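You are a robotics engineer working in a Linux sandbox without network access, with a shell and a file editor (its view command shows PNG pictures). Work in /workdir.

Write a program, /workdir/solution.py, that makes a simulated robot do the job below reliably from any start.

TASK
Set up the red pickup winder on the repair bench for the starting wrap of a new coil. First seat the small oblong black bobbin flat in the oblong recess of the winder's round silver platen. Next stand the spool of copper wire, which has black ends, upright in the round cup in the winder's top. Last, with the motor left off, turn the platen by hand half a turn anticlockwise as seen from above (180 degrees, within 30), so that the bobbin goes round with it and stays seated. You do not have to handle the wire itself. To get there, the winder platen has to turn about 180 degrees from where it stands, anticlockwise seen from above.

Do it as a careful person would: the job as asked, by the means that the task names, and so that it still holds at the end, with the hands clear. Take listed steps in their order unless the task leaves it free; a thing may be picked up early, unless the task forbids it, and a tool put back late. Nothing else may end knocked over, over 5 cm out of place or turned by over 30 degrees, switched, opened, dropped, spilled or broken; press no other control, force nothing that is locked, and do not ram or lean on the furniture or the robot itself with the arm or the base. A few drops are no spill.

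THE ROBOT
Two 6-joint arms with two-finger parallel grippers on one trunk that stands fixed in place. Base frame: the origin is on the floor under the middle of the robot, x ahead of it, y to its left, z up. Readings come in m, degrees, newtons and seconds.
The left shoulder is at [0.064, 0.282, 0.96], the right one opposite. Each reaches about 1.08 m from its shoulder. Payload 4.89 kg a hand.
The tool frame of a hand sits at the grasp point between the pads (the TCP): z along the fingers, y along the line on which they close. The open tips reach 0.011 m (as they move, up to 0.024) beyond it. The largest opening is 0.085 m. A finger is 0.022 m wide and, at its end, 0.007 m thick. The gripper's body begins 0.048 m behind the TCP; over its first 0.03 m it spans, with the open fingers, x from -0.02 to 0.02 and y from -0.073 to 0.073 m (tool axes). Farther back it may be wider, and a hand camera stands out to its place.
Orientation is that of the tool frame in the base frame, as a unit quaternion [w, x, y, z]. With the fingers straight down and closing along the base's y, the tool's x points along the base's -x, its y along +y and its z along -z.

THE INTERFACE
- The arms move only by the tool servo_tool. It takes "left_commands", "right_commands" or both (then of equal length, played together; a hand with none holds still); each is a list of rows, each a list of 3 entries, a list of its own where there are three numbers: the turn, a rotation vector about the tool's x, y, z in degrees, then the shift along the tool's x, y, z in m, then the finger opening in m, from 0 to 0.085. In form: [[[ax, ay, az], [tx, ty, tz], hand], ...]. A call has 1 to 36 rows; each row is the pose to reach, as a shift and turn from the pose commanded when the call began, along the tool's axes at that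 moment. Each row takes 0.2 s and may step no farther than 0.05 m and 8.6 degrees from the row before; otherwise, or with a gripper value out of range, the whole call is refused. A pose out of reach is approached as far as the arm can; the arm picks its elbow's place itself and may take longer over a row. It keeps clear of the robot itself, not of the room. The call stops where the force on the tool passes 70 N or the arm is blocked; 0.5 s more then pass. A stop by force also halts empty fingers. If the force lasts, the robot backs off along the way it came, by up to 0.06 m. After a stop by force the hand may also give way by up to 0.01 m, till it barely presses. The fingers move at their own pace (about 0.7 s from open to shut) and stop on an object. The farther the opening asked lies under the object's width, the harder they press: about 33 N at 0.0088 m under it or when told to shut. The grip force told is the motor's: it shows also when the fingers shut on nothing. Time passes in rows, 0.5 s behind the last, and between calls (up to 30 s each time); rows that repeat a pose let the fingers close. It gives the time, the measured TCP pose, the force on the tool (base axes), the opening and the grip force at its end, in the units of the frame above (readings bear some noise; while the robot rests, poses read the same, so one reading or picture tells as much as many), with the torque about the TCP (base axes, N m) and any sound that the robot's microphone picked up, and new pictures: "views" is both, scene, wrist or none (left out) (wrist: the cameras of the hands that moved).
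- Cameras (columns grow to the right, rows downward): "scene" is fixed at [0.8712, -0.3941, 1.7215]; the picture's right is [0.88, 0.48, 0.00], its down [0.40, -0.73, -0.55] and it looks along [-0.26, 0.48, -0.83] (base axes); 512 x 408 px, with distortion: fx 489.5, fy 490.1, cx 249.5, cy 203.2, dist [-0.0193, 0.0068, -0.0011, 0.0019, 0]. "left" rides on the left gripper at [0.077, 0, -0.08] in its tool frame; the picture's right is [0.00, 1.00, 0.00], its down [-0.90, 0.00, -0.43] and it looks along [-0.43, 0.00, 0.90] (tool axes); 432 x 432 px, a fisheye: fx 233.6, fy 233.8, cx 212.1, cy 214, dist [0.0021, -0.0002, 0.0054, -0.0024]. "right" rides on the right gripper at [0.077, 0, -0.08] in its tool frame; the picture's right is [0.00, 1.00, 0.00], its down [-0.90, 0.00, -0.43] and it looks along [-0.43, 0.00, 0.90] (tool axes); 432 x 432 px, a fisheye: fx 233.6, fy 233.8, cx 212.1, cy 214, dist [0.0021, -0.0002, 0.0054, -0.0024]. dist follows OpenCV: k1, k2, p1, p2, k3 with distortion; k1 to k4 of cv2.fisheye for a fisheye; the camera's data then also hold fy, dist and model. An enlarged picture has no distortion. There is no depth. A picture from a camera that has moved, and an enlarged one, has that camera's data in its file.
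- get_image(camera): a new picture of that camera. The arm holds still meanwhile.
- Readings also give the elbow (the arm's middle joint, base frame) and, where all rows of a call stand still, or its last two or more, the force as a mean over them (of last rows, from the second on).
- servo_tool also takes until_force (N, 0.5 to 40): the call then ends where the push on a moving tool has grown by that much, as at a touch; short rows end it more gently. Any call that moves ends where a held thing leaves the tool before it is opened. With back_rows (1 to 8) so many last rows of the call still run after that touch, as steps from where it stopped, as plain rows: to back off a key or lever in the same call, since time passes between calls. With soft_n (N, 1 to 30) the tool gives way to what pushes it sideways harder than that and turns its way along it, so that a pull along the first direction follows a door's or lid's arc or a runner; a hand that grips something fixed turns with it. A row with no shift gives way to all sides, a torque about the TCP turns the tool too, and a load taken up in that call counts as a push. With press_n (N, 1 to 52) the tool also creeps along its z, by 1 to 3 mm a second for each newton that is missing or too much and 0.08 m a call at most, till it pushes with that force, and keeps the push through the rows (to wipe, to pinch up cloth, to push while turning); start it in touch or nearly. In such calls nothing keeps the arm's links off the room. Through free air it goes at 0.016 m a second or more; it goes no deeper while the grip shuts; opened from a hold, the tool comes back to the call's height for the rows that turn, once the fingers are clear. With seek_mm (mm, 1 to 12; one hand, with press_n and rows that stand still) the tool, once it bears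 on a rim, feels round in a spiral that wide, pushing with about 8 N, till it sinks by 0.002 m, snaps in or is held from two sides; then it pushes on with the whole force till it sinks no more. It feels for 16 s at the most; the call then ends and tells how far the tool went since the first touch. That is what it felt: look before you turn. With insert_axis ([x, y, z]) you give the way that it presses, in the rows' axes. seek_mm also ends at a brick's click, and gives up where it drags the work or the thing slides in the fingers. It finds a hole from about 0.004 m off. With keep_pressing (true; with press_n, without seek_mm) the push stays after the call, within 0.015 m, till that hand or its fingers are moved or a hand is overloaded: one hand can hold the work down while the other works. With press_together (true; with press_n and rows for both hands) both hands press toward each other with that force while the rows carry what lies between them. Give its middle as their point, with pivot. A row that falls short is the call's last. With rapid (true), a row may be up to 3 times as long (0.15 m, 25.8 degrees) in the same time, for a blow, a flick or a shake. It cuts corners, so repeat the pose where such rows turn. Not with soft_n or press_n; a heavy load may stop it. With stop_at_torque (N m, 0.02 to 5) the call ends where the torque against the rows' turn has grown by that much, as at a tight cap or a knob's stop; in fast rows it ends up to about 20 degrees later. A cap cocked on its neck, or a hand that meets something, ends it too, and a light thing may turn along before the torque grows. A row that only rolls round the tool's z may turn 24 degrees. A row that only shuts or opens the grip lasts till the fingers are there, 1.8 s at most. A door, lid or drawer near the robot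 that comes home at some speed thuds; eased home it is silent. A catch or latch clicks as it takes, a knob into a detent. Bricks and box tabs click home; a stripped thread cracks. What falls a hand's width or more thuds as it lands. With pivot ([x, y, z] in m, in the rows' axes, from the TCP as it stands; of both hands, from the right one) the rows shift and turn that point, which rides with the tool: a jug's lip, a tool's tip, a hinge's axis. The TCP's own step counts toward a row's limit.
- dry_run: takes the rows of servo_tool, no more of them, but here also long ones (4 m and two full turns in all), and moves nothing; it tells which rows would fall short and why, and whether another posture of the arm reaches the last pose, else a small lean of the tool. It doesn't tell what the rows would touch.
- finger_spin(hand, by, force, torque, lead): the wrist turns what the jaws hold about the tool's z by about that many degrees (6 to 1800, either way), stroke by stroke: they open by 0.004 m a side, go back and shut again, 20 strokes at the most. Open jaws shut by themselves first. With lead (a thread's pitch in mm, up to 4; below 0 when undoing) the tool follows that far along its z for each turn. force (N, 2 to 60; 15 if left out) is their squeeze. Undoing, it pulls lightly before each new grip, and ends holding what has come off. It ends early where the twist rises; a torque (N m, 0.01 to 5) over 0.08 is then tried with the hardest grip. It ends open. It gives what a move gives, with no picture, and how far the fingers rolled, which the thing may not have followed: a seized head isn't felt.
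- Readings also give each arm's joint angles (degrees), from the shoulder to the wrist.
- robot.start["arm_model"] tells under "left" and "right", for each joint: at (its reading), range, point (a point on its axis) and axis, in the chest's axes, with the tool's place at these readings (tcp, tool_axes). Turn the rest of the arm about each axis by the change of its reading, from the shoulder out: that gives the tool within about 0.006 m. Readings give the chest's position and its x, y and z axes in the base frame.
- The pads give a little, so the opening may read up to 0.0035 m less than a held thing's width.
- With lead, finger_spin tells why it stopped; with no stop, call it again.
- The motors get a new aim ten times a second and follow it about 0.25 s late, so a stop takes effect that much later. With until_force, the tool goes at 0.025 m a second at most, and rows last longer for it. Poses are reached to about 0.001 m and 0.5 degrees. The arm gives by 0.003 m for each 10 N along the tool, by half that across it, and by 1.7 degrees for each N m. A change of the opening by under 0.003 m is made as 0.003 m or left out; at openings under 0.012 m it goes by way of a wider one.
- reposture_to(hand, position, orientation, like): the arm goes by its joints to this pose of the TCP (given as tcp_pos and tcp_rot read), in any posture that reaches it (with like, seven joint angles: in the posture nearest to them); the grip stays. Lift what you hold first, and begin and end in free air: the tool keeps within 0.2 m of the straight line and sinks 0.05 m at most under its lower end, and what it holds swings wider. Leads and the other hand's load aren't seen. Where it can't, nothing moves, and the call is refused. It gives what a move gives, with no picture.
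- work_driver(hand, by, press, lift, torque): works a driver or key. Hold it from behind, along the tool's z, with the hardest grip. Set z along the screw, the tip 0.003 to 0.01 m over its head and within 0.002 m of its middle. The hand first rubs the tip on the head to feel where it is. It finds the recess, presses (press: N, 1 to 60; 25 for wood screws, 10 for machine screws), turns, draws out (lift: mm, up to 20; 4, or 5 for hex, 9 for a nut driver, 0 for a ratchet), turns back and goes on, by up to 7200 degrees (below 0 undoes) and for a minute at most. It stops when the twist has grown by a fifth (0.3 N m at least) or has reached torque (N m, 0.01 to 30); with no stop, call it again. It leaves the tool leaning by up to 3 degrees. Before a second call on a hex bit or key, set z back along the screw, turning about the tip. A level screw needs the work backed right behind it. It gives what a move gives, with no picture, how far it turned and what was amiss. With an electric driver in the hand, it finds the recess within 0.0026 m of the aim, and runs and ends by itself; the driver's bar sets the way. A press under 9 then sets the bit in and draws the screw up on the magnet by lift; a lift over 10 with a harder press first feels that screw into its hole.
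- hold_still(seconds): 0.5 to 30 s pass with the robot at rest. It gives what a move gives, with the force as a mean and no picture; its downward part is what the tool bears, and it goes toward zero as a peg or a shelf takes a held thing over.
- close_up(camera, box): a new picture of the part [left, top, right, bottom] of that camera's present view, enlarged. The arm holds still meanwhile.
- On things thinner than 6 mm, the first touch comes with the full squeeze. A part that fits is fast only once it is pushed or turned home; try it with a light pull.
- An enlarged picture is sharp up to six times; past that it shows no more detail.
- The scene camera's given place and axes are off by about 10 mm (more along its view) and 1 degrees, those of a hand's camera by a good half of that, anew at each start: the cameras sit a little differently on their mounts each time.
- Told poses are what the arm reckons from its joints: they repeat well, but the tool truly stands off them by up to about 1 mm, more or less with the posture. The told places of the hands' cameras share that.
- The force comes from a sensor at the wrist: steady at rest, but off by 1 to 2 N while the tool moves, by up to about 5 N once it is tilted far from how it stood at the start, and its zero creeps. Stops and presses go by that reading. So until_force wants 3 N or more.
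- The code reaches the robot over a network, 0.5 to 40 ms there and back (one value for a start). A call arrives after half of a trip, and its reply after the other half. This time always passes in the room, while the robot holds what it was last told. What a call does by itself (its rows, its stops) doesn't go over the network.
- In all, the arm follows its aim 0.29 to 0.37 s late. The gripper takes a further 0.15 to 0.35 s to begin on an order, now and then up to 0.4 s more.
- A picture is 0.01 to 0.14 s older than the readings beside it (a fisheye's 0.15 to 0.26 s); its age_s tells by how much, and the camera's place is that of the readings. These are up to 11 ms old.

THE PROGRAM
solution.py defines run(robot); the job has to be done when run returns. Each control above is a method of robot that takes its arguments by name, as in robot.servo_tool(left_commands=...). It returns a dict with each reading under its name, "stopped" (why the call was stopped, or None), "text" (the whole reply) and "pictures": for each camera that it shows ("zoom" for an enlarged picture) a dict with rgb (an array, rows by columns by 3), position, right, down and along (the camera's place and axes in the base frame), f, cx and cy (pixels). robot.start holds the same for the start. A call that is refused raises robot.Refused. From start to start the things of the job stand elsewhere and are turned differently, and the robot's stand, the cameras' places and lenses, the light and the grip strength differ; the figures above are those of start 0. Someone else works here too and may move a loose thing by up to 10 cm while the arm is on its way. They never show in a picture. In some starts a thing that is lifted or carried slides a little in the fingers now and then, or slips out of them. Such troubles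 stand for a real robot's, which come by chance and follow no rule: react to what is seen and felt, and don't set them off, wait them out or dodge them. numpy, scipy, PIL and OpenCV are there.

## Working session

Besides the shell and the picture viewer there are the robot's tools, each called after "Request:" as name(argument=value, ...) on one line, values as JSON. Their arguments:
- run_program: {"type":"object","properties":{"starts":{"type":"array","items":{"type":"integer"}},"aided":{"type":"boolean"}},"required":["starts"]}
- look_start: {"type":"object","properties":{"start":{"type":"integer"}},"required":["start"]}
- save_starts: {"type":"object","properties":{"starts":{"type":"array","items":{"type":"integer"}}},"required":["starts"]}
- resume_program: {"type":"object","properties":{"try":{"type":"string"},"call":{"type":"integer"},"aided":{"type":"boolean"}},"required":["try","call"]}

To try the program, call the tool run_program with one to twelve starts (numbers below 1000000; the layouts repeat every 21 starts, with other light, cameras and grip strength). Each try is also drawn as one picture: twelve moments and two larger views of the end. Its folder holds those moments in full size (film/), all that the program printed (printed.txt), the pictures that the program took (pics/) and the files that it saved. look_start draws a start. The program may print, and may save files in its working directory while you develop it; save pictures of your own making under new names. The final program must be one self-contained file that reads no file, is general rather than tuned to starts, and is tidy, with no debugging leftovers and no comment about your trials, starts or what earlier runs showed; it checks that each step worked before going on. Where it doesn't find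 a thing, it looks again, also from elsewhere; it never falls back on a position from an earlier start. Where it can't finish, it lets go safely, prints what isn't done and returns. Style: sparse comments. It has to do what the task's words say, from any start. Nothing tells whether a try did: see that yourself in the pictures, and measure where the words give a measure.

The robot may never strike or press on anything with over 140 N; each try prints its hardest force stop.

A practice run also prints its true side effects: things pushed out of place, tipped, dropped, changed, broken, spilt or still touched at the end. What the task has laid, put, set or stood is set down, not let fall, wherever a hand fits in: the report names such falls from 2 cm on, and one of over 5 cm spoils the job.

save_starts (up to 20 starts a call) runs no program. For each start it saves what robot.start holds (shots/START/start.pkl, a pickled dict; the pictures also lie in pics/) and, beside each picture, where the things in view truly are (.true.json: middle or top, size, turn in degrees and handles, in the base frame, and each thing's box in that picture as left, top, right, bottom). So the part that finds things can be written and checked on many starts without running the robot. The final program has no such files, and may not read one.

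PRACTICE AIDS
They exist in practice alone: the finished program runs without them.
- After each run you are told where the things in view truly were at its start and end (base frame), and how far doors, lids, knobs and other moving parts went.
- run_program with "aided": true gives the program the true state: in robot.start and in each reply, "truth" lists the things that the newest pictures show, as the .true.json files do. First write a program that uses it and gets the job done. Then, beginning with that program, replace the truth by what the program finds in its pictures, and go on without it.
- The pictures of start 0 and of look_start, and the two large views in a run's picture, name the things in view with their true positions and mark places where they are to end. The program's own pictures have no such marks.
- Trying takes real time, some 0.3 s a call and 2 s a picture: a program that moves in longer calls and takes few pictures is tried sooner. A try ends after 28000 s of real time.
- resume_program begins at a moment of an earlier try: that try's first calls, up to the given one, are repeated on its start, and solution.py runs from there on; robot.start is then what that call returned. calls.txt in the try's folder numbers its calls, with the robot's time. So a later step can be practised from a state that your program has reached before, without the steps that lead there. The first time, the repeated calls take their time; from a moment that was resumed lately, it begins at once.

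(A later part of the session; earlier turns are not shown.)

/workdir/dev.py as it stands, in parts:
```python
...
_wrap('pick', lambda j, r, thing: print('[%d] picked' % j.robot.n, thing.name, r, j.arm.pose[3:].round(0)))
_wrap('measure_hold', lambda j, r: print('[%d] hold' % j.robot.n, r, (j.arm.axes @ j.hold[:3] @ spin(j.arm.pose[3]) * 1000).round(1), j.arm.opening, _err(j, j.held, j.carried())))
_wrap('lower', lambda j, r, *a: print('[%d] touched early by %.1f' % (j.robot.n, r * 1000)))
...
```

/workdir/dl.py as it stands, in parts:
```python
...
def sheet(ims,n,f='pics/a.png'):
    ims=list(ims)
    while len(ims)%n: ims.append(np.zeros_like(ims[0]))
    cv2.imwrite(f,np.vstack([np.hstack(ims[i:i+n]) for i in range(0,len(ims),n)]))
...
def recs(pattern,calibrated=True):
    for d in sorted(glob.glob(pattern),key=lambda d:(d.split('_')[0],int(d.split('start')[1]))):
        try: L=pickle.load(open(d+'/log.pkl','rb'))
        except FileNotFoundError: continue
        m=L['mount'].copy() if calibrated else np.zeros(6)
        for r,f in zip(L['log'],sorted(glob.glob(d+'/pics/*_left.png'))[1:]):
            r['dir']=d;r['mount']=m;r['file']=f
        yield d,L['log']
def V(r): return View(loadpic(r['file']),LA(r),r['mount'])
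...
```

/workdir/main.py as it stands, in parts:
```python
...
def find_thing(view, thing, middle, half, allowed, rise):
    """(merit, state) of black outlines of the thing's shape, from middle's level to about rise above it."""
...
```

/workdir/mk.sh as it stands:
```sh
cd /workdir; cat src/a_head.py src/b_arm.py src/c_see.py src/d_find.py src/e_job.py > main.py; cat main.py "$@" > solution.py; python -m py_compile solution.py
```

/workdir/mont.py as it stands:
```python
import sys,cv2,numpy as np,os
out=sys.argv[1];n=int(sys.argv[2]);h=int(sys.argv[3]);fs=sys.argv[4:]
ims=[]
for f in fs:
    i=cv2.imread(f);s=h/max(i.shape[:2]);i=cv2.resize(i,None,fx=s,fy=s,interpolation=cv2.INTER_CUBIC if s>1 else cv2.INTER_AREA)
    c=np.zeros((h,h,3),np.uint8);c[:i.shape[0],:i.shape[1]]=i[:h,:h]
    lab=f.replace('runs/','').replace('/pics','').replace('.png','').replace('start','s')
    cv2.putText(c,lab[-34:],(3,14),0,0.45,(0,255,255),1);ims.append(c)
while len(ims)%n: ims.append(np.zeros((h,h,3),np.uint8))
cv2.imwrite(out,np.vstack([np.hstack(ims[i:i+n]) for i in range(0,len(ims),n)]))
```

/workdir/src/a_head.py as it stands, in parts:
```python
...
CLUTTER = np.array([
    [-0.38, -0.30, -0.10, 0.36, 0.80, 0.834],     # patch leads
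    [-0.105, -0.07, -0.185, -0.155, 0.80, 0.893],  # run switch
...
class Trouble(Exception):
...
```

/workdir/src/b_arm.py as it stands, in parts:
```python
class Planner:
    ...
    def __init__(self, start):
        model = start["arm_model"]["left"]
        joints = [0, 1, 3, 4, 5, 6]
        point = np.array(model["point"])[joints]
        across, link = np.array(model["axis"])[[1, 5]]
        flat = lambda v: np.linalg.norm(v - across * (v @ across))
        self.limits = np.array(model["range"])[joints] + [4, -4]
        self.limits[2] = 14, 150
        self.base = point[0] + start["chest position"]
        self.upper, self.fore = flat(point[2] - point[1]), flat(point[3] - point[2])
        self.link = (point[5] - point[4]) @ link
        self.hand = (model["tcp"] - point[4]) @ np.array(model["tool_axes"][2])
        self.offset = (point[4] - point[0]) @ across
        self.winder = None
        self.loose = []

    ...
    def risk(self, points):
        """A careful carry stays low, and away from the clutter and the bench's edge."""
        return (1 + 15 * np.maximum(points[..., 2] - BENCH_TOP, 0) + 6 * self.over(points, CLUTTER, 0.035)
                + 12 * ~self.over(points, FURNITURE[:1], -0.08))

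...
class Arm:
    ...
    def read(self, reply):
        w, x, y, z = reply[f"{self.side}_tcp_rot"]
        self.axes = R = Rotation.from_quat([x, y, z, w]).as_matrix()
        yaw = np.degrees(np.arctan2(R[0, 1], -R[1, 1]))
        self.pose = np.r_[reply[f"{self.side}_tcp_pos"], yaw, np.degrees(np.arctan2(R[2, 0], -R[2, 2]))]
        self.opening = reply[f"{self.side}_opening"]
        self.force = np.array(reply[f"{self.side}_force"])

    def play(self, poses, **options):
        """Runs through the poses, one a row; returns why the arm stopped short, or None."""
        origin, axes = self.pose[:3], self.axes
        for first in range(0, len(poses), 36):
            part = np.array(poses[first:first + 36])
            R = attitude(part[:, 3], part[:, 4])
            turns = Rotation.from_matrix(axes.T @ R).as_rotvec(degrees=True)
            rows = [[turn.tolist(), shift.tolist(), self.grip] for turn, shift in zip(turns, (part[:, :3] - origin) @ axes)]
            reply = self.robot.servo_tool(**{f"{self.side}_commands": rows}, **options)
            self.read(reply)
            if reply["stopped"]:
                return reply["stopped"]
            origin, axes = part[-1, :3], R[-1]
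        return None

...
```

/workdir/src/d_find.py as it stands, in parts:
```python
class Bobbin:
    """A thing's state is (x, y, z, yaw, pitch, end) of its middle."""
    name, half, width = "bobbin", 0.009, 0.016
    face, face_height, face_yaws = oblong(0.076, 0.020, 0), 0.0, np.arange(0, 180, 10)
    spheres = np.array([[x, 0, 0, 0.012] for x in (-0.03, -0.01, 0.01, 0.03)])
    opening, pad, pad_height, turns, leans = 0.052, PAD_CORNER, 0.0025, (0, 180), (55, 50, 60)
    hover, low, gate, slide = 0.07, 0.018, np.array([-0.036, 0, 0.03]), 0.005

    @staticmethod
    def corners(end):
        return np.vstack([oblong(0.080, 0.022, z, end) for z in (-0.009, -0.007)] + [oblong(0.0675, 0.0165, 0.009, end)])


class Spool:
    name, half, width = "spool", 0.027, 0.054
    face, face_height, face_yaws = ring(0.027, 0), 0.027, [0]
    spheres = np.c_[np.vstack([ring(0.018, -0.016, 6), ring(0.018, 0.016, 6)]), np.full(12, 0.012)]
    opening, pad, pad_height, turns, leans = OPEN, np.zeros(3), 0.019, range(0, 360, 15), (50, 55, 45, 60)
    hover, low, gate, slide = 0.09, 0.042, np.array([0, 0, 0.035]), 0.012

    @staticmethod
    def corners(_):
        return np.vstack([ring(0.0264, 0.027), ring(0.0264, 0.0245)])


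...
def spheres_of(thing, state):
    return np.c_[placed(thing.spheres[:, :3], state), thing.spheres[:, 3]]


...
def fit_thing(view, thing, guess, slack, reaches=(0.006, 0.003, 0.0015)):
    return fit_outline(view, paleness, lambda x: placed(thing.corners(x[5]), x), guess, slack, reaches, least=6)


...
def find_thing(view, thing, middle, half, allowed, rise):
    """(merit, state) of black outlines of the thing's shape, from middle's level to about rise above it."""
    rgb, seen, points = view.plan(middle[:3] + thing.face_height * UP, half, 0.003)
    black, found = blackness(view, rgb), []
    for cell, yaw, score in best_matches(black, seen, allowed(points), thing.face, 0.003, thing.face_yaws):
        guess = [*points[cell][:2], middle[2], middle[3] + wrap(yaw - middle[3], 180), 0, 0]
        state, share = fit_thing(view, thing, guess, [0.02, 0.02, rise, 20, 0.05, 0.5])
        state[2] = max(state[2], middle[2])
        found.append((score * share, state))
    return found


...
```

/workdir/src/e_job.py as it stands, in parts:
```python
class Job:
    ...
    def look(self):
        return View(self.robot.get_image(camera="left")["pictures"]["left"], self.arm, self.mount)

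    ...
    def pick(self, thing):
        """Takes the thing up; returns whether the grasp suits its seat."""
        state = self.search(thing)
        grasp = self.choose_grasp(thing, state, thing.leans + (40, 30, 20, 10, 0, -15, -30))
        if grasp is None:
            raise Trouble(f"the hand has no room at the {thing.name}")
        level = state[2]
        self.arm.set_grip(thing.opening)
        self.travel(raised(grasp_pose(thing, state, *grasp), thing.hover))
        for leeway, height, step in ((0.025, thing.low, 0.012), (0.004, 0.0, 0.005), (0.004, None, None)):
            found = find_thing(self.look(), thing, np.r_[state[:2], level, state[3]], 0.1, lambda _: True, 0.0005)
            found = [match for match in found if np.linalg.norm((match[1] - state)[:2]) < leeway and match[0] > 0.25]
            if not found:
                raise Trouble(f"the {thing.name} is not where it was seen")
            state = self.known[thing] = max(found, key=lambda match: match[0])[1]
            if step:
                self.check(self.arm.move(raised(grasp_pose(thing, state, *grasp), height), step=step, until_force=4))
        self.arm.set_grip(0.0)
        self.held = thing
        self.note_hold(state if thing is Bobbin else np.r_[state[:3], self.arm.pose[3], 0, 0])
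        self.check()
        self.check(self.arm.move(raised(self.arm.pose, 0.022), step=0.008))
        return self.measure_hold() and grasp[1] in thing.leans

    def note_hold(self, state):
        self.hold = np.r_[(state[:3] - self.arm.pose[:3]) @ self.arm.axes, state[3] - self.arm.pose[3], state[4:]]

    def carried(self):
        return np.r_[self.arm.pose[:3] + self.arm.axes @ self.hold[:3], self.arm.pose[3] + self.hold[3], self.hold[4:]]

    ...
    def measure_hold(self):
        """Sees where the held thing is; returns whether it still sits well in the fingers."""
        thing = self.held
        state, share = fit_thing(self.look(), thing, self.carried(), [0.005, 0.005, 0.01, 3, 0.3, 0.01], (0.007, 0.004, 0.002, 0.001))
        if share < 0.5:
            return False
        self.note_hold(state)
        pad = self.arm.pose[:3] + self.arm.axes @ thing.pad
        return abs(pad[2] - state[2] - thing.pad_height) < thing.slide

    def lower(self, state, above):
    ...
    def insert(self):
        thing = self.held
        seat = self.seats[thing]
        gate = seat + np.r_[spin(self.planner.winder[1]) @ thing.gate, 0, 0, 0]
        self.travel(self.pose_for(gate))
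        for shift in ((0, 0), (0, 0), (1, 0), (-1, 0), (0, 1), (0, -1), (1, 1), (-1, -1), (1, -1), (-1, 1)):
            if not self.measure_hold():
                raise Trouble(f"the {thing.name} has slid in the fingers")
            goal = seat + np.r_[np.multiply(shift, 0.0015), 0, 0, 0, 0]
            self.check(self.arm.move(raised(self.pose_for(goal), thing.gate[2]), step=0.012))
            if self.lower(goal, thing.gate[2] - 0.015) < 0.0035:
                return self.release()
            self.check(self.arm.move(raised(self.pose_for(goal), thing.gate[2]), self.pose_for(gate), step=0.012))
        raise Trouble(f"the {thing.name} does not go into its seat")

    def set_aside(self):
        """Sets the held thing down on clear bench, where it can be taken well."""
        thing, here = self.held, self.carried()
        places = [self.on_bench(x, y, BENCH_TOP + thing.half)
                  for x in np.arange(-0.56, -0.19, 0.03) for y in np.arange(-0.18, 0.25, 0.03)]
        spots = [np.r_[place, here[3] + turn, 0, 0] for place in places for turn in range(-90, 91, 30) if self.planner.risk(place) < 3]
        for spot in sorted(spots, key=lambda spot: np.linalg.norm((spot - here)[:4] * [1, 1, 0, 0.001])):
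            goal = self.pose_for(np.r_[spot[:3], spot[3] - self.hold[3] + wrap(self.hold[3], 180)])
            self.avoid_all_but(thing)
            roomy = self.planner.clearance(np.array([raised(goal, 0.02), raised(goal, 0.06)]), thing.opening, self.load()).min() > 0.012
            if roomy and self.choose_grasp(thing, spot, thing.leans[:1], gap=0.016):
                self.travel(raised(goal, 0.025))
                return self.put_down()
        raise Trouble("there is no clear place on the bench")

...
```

```bash
cd /workdir && cat runs/012_start0/out.txt runs/012_start6/out.txt
```

```text
mount [-1.3 -3.  -7.9 -0.   0.4 -0. ] yaw -0.1 recess 270.4 [0.4 0.1] [-0.1 -0.4] [-1.4 -0.6]
[21] spot spool none
[23] spot spool err [ 0.3 -0.7  0. ] dyaw 0.0 tilt 0 at [ 0.587 -0.089  0.847]
[25] spot bobbin err [ 0.5 -1.   0. ] dyaw -0.3 tilt 0 at [ 0.41  -0.037  0.829]
[35] hold True [ 14.4   1.4 -25.8] 0.016 err [ 0.7 -0.8 -0.5] dyaw -0.3 tilt 0 at [ 0.41  -0.038  0.851]
[35] picked bobbin True [169.  55.]
[37] hold True [ 15.1   0.1 -25.6] 0.016 err [ 0.4 -0.  -0.2] dyaw 0.4 tilt 0 at [0.862 0.124 0.934]
  [41] stop: stopped in row 19 (left hand): the force on the tool changed by as much as was asked; the 
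[41] touched early by 0.1
seated? [-0.     -0.0019 -0.0007  0.      0.3738] 0.375
[46] seated bobbin True err [-0.6  1.1  0. ] dyaw 0.4 tilt 0 at [0.901 0.124 0.902]
[48] spot spool err [ 0.2 -1.2  0. ] dyaw 0.0 tilt 0 at [ 0.587 -0.089  0.847]
[58] hold True [ -0.6  -0.7 -19.7] 0.0532 err [-0.7 -0.2  0.3] dyaw 0.0 tilt 0 at [ 0.587 -0.089  0.869]
[58] picked spool True [-61.  50.]
[60] hold True [ -0.4  -0.5 -19.4] 0.0532 err [-0.   0.6  1.1] dyaw 0.0 tilt 0 at [ 0.925 -0.025  0.926]
  [64] stop: stopped in row 24 (left hand): the force on the tool changed by as much as was asked; the 
[64] touched early by 0.8
[69] seated spool True err [-0.1 -0.4  0. ] dyaw 0.0 tilt 0 at [ 0.925 -0.025  0.892]
  [73] stop: stopped in row 14 (left hand): the force on the tool changed by as much as was asked; the 
[76] stroke [135.  92.]
  [82] stop: stopped in row 14 (left hand): the force on the tool changed by as much as was asked; the 
[85] stroke [133.  92.]
seated? [-0.      0.0027 -0.0018 -0.0001 -0.6248] 0.4166666666666667
[89] seated bobbin True err [ 1.4 -0.9  0. ] dyaw -0.3 tilt 0 at [0.899 0.126 0.902]
[91] seated spool True err [-0.1 -0.4  0. ] dyaw 0.0 tilt 0 at [ 0.925 -0.025  0.892]
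The platen has turned by 177 degrees.
Done.
platen 177.1 calls 92
mount [-2.3  5.8 -5.7 -0.6  0.1 -0.1] yaw -0.3 recess 270.0 [-0.9  1.1] [-0.2 -0.1] [-4.6 -0.4]
[21] spot spool none
[23] spot spool err [-0.4  1.5  0. ] dyaw 0.0 tilt 0 at [ 0.504 -0.158  0.847]
[25] spot bobbin err [-2.9  0.6  0. ] dyaw -0.0 tilt 0 at [ 0.579 -0.061  0.829]
[35] hold True [  7.5  -0.2 -30.4] 0.0159 err [-1.1  0.6 -2.5] dyaw -0.3 tilt 0 at [ 0.579 -0.061  0.851]
[35] picked bobbin False [-72.  39.]
  [37] stop: stopped in row 19 (left hand): the force on the tool changed by as much as was asked; the 
[40] set aside
[42] spot bobbin err [-1.6  0.9 -3. ] dyaw -0.2 tilt 4 at [ 0.525 -0.073  0.832]
[52] hold True [ 12.9  -0.6 -25.4] 0.0159 err [-0.7  1.  -2.5] dyaw -0.1 tilt 4 at [ 0.525 -0.073  0.853]
[52] picked bobbin True [-72.  55.]
[54] hold True [ 12.9  -0.8 -25. ] 0.0159 err [-0.9  1.3 -2.3] dyaw 0.1 tilt 3 at [0.813 0.076 0.934]
  [58] stop: stopped in row 20 (left hand): the force on the tool changed by as much as was asked; the 
[58] touched early by -0.1
seated? [-0.     -0.0006 -0.0019 -0.0002  0.5775] 0.4791666666666667
[63] seated bobbin True err [0.1 1.1 0. ] dyaw 0.0 tilt 0 at [0.849 0.075 0.902]
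[65] spot spool err [-1.3  0.6  0. ] dyaw 0.0 tilt 0 at [ 0.504 -0.158  0.847]
[75] hold True [  0.2  -0.3 -20.1] 0.0536 err [-0.4  1.2 -1.3] dyaw 0.0 tilt 0 at [ 0.504 -0.158  0.869]
[75] picked spool True [-65.  50.]
[77] hold True [  0.8  -0.2 -29.3] 0.054 err [-5.7  4.8 12.5] dyaw 0.0 tilt 0 at [ 0.881 -0.081  0.907]
  [81] stop: stopped in row 4 (left hand): the force on the tool changed by as much as was asked; the c
[81] touched early by 27.5
[83] hold False [  6.1   0.1 -41.8] 0.054 err [-1.3  1.7  0.4] dyaw 0.0 tilt 1 at [ 0.88  -0.081  0.913]
With the spool: the spool has slid in the fingers.
  [85] stop: stopped in row 19 (left hand): the force on the tool changed by as much as was asked; the 
[88] set aside
[90] spot spool err [-1.6  0.7  0. ] dyaw 0.0 tilt 0 at [ 0.647 -0.076  0.847]
With the spool: the spool is not in the fingers.
[102] spot spool err [-1.2  0.6  0. ] dyaw 0.0 tilt 0 at [ 0.647 -0.076  0.847]
[112] hold True [  0.6   0.1 -20.3] 0.0532 err [-1.1  0.9 -1.1] dyaw 0.0 tilt 0 at [ 0.647 -0.076  0.868]
[112] picked spool True [-47.  50.]
[114] hold True [  0.3   0.3 -20.1] 0.0532 err [-1.5  1.3 -0.7] dyaw 0.0 tilt 0 at [ 0.876 -0.076  0.928]
  [118] stop: stopped in row 25 (left hand): the force on the tool changed by as much as was asked; the 
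[118] touched early by -1.2
[123] seated spool True err [-1.2  0.9  0. ] dyaw 0.0 tilt 0 at [ 0.876 -0.076  0.892]
  [127] stop: stopped in row 13 (left hand): the force on the tool changed by as much as was asked; the 
[130] stroke [135.  92.]
  [136] stop: stopped in row 14 (left hand): the force on the tool changed by as much as was asked; the 
[139] stroke [131.  92.]
seated? [-0.      0.0029 -0.0001  0.0014 -0.7342] 0.4791666666666667
[143] seated bobbin True err [-1.9  2.1  0. ] dyaw -0.2 tilt 0 at [0.851 0.074 0.902]
[145] seated spool True err [-1.2  0.9  0. ] dyaw 0.0 tilt 0 at [ 0.876 -0.076  0.892]
The platen has turned by 173 degrees.
Done.
platen 173.2 calls 146
```

```bash
cd /workdir && sed -n 96,103p runs/012_start6/calls.txt | cut -c1-220; ls runs/012_start6/pics | tr '\n' ' '; python mont.py pics/a.png 4 432 runs/012_start0/pics/021_left.png runs/012_start6/pics/021_left.png runs/012_start6/pics/042_left.png runs/012_start6/pics/077_left.png runs/012_start6/pics/083_left.png runs/012_start6/pics/063_left.png runs/012_start0/pics/046_left.png runs/012_start0/pics/089_left.png
```

```text
96 200.0 s servo_tool
97 200.0 s get_image
98 203.2 s servo_tool
99 205.5 s servo_tool
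100 207.1 s servo_tool
101 209.7 s servo_tool
102 209.7 s get_image
103 211.7 s servo_tool
000_left.json 000_left.png 000_right.json 000_right.png 000_scene.json 000_scene.png 003_left.json 003_left.png 006_left.json 006_left.png 008_left.json 008_left.png 011_left.json 011_left.png 013_left.json 013_left.png 016_left.json 016_left.png 018_left.json 018_left.png 021_left.json 021_left.png 023_left.json 023_left.png 026_left.json 026_left.png 028_left.json 028_left.png 031_left.json 031_left.png 035_left.json 035_left.png 037_left.json 037_left.png 040_left.json 040_left.png 043_left.json 043_left.png 053_left.json 053_left.png 057_left.json 057_left.png 060_left.json 060_left.png 062_left.json 062_left.png 066_left.json 066_left.png 069_left.json 069_left.png 080_left.json 080_left.png 082_left.json 082_left.png 086_left.json 086_left.png 088_left.json 088_left.png 090_left.json 090_left.png 094_left.json 094_left.png 097_left.json 097_left.png 103_left.json 103_left.png 112_left.json 112_left.png 115_left.json 115_left.png 117_left.json 117_left.png 119_left.json 119_left.png 125_left.json 125_left.png 129_left.json 129_left.png 131_left.json 131_left.png 133_left.json 133_left.png 137_left.json 137_left.png 139_left.json 139_left.png 150_left.json 150_left.png 160_left.json 160_left.png 170_left.json 170_left.png 173_left.json 173_left.png 175_left.json 175_left.png [ WARN:0@0.012] global loadsave.cpp:275 findDecoder imread_('runs/012_start0/pics/021_left.png'): can't open/read file: check file path/integrity
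Traceback (most recent call last):
  File "/workdir/mont.py", line 5, in <module>
    i=cv2.imread(f);s=h/max(i.shape[:2]);i=cv2.resize(i,None,fx=s,fy=s,interpolation=cv2.INTER_CUBIC if s>1 else cv2.INTER_AREA)
                            ^^^^^^^
AttributeError: 'NoneType' object has no attribute 'shape'
```

View /workdir/pics/a.png

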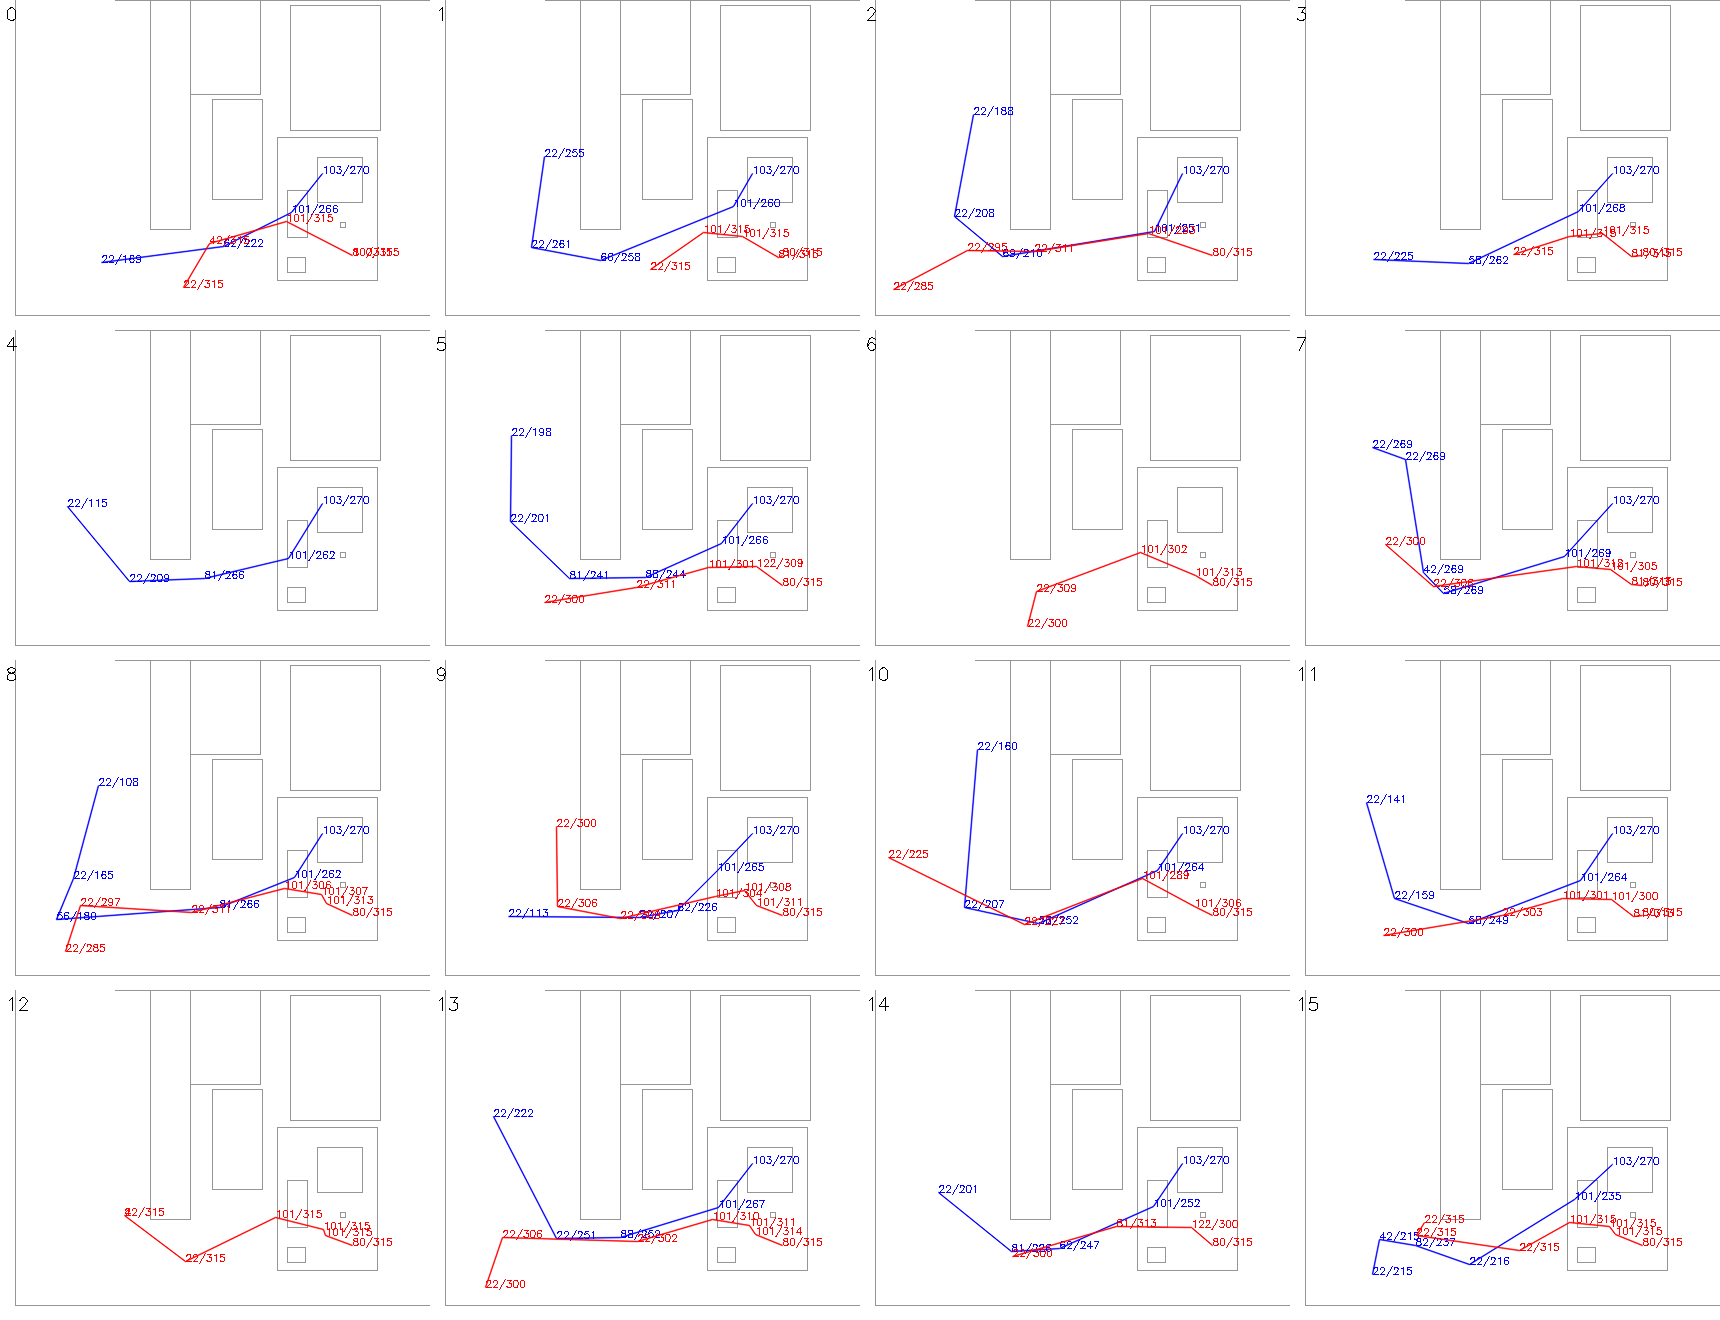

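```bash
cd /workdir && cat > pv.py <<'E'
# usage: pv.py ncols run:call,call,... (call may be a tag)
from dl import *
import sys
A=[]
for a in sys.argv[2:]:
    run,calls=a.split(':');r0,s0=run.split('_')
    for d,log in recs('runs/%03d_start%s'%(int(r0),s0)):
        for c in calls.split(','):
            for r in [r for r in log if str(r['n'])==c or r['tag']==c]:
                im=cv2.imread(r['file']);im=np.uint8(255*(im/255)**0.8);cv2.putText(im,'%s:%d %s'%(run,r['n'],r['tag']),(3,14),0,0.5,(0,255,255),1);A.append(im)
sheet(A,int(sys.argv[1]))
E
python pv.py 4 12_0:21,46,89 12_6:21,42,77,83,97
```

```text
(no output)
```

View /workdir/pics/a.png

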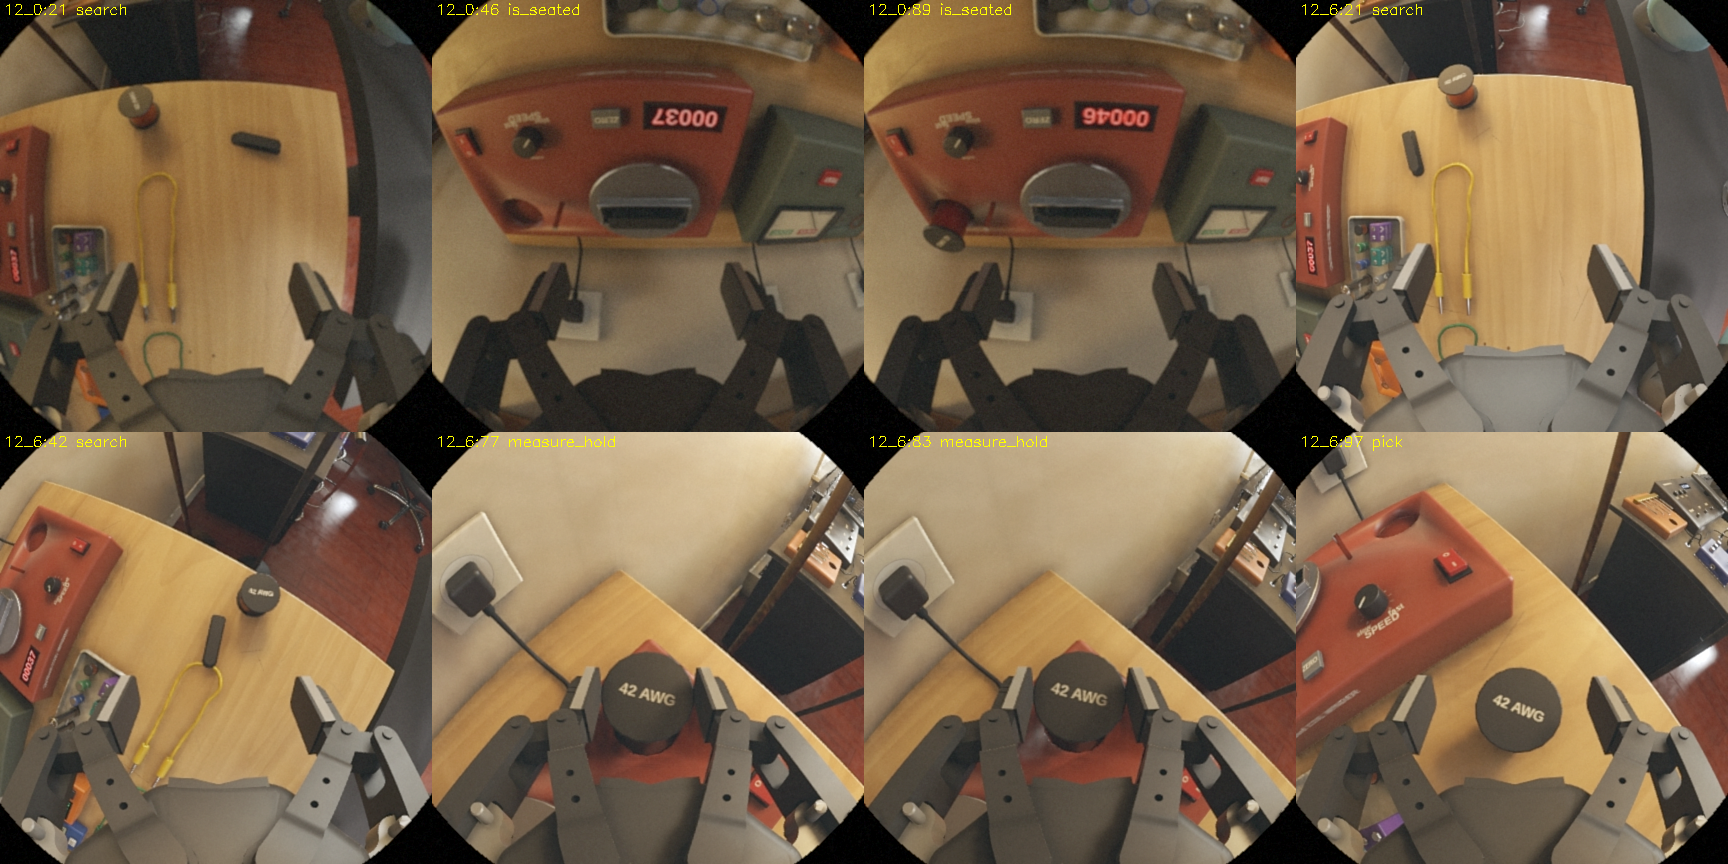

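```bash
cd /workdir && cat > t4.py <<'E'
from dl import *
for d,log in recs('runs/012_start6'):
    for r in log:
        if 88<r['n']<113:
            v=V(r);c=np.array(r['truth'][S]['centre'])
            print(r['n'],r['tag'],r['pose'],c,[(round(m,2),s.round(4)) for m,s in find_thing(v,Spool,np.r_[c[:2],0.847,0],0.1,lambda _:True,0.0005)])
E
python t4.py; sed -n 88,100p runs/012_start6/calls.txt
```

```text
90 search [  0.6293  -0.0458   1.0541 -59.928   24.7272] [ 0.647 -0.076  0.847] [(np.float64(0.87), array([ 0.6454, -0.0754,  0.847 , -8.9662, -0.    ,  0.    ]))]
93 pick [  0.6445  -0.0755   0.9554 -45.9084  49.9215] [ 0.647 -0.076  0.847] [(np.float64(0.86), array([ 0.6457, -0.0747,  0.847 ,  1.055 ,  0.0001,  0.    ])), (np.float64(0.07), array([ 0.6439, -0.1926,  0.847 , -3.9428, -0.0001,  0.    ]))]
95 pick [  0.6468  -0.0733   0.92   -35.1687  50.0762] [ 0.647 -0.076  0.847] [(np.float64(0.87), array([ 0.6457, -0.0745,  0.847 , -1.9422, -0.0001,  0.    ])), (np.float64(0.14), array([ 0.6714, -0.1886,  0.847 , -1.1895, -0.0005,  0.    ]))]
97 pick [  0.6472  -0.071    0.9006 -34.6183  49.9827] [ 0.647 -0.076  0.847] [(np.float64(0.87), array([ 0.6457, -0.0746,  0.847 ,  1.3926,  0.0001,  0.    ])), (np.float64(0.13), array([ 0.6802, -0.1859,  0.847 ,  0.1692, -0.0007,  0.    ]))]
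102 search [  0.6282  -0.0459   1.0551 -59.4991  25.3105] [ 0.647 -0.076  0.847] [(np.float64(0.88), array([ 0.6458, -0.0754,  0.847 , -3.984 , -0.    ,  0.    ]))]
105 pick [  0.6457  -0.0752   0.9555 -49.7333  49.8478] [ 0.647 -0.076  0.847] [(np.float64(0.86), array([ 0.6457, -0.0749,  0.847 , -0.3472,  0.0003,  0.    ])), (np.float64(0.08), array([ 0.6671, -0.1876,  0.847 , 21.2302,  0.0004,  0.    ])), (np.float64(0.08), array([ 0.6343, -0.1917,  0.847 , 10.7406,  0.0001,  0.    ]))]
107 pick [  0.6459  -0.0754   0.9085 -46.5463  50.101 ] [ 0.647 -0.076  0.847] [(np.float64(0.86), array([ 0.6455, -0.0746,  0.847 , -1.3556,  0.0002,  0.    ])), (np.float64(0.14), array([ 0.6244, -0.1861,  0.8471, -4.4689,  0.0005,  0.    ])), (np.float64(0.13), array([ 0.6817, -0.1866,  0.8471, 13.8086, -0.001 ,  0.    ]))]
109 pick [  0.6451  -0.0751   0.8659 -46.5463  50.101 ] [ 0.647 -0.076  0.847] [(np.float64(0.69), array([ 0.6456, -0.0743,  0.847 ,  3.8939,  0.0002,  0.    ])), (np.float64(0.15), array([ 0.6758, -0.1767,  0.8471,  0.1761, -0.0012,  0.    ])), (np.float64(0.17), array([ 0.6259, -0.1763,  0.847 ,  9.7443,  0.    ,  0.    ]))]
112 measure_hold [  0.6454  -0.0747   0.8872 -46.5909  50.1421] [ 0.647 -0.076  0.868] [(np.float64(0.13), array([ 0.6223, -0.182 ,  0.8471,  8.1556,  0.0006,  0.    ])), (np.float64(0.14), array([ 0.6796, -0.1824,  0.8471,  4.2291, -0.0014,  0.    ])), (np.float64(0.17), array([ 0.6515, -0.0825,  0.8472,  3.3485,  0.0002,  0.    ]))]
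88 188.2 s servo_tool
89 190.5 s servo_tool
90 190.6 s get_image
91 193.2 s servo_tool
92 195.5 s servo_tool
93 195.5 s get_image
94 198.1 s servo_tool
95 198.2 s get_image
96 200.0 s servo_tool
97 200.0 s get_image
98 203.2 s servo_tool
99 205.5 s servo_tool
100 207.1 s servo_tool
```

```bash
cd /workdir && python - <<'E'
def sub(f,*pairs):
    s=open(f).read()
    for a,b in pairs:
        assert a in s,a
        s=s.replace(a,b)
    open(f,'w').write(s)
sub('src/a_head.py',("[-0.38, -0.30, -0.10, 0.36, 0.80, 0.834],     # patch","[-0.37, -0.30, -0.12, 0.36, 0.80, 0.834],     # patch"))
sub('src/b_arm.py',("""            origin, axes = part[-1, :3], R[-1]
        return None""","""            origin, axes = part[-1, :3], R[-1]
        return "the arm fell short" if np.linalg.norm(self.pose[:3] - origin) > 0.005 else None"""),
("+ [4, -4]","+ [6, -6]"))
sub('src/d_find.py',('name, half, width = "bobbin", 0.009, 0.016','name, half, width, swivel = "bobbin", 0.009, 0.016, 20.0'),
('name, half, width = "spool", 0.027, 0.054','name, half, width, swivel = "spool", 0.027, 0.054, 0.001'),
("[0.02, 0.02, rise, 20, 0.05, 0.5]","[0.02, 0.02, rise, thing.swivel, 0.05, 0.5]"),
("np.array([0, 0, 0.035]), 0.012","np.array([0, 0, 0.04]), 0.012"))
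sub('src/e_job.py',
("""        return self.measure_hold() and grasp[1] in thing.leans
""","""        return abs(self.measure_hold()) < thing.slide and grasp[1] in thing.leans
"""),
('''        """Sees where the held thing is; returns whether it still sits well in the fingers."""
        thing = self.held
        state, share = fit_thing(self.look(), thing, self.carried(), [0.005, 0.005, 0.01, 3, 0.3, 0.01], (0.007, 0.004, 0.002, 0.001))
        if share < 0.5:
            return False
        self.note_hold(state)
        pad = self.arm.pose[:3] + self.arm.axes @ thing.pad
        return abs(pad[2] - state[2] - thing.pad_height) < thing.slide
''','''        """Sees where the held thing is; returns how far it hangs below its proper place in the fingers."""
        thing, view = self.held, self.look()
        slack = [0.005, 0.005, 0.01, min(thing.swivel, 3), 0.3, 0.01]
        guesses = [self.carried() - [0, 0, sag * thing.half, 0, 0, 0] for sag in (0, 0.3, 0.6, 0.9)]
        state, share = max((fit_thing(view, thing, guess, slack, (0.005, 0.003, 0.002, 0.001)) for guess in guesses),
                           key=lambda fit: fit[1])
        if share < 0.5:
            raise Trouble(f"the {thing.name} sits badly in the fingers")
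        self.note_hold(state)
        return (self.arm.pose[:3] + self.arm.axes @ thing.pad - state[:3])[2] - thing.pad_height
'''),
("""            if not self.measure_hold():
                raise Trouble(f"the {thing.name} has slid in the fingers")
""","""            self.measure_hold()
"""),
("for turn in range(-90, 91, 30) if self.planner.risk(place) < 3]","for turn in range(-90, 91, 30)]\n        spots = [spot for spot in spots if self.planner.risk(spheres_of(thing, spot)).max() < 3]"))
sub('dev.py',("% j.robot.n, r, (j.arm.axes","% j.robot.n, round(r * 1000, 1), (j.arm.axes"))
E
cat > sub.py <<'E'
def sub(f,*pairs):
    s=open(f).read()
    for a,b in pairs:
        assert a in s,a
        s=s.replace(a,b)
    open(f,'w').write(s)
E
sh mk.sh dev.py
```

```text
(no output)
```

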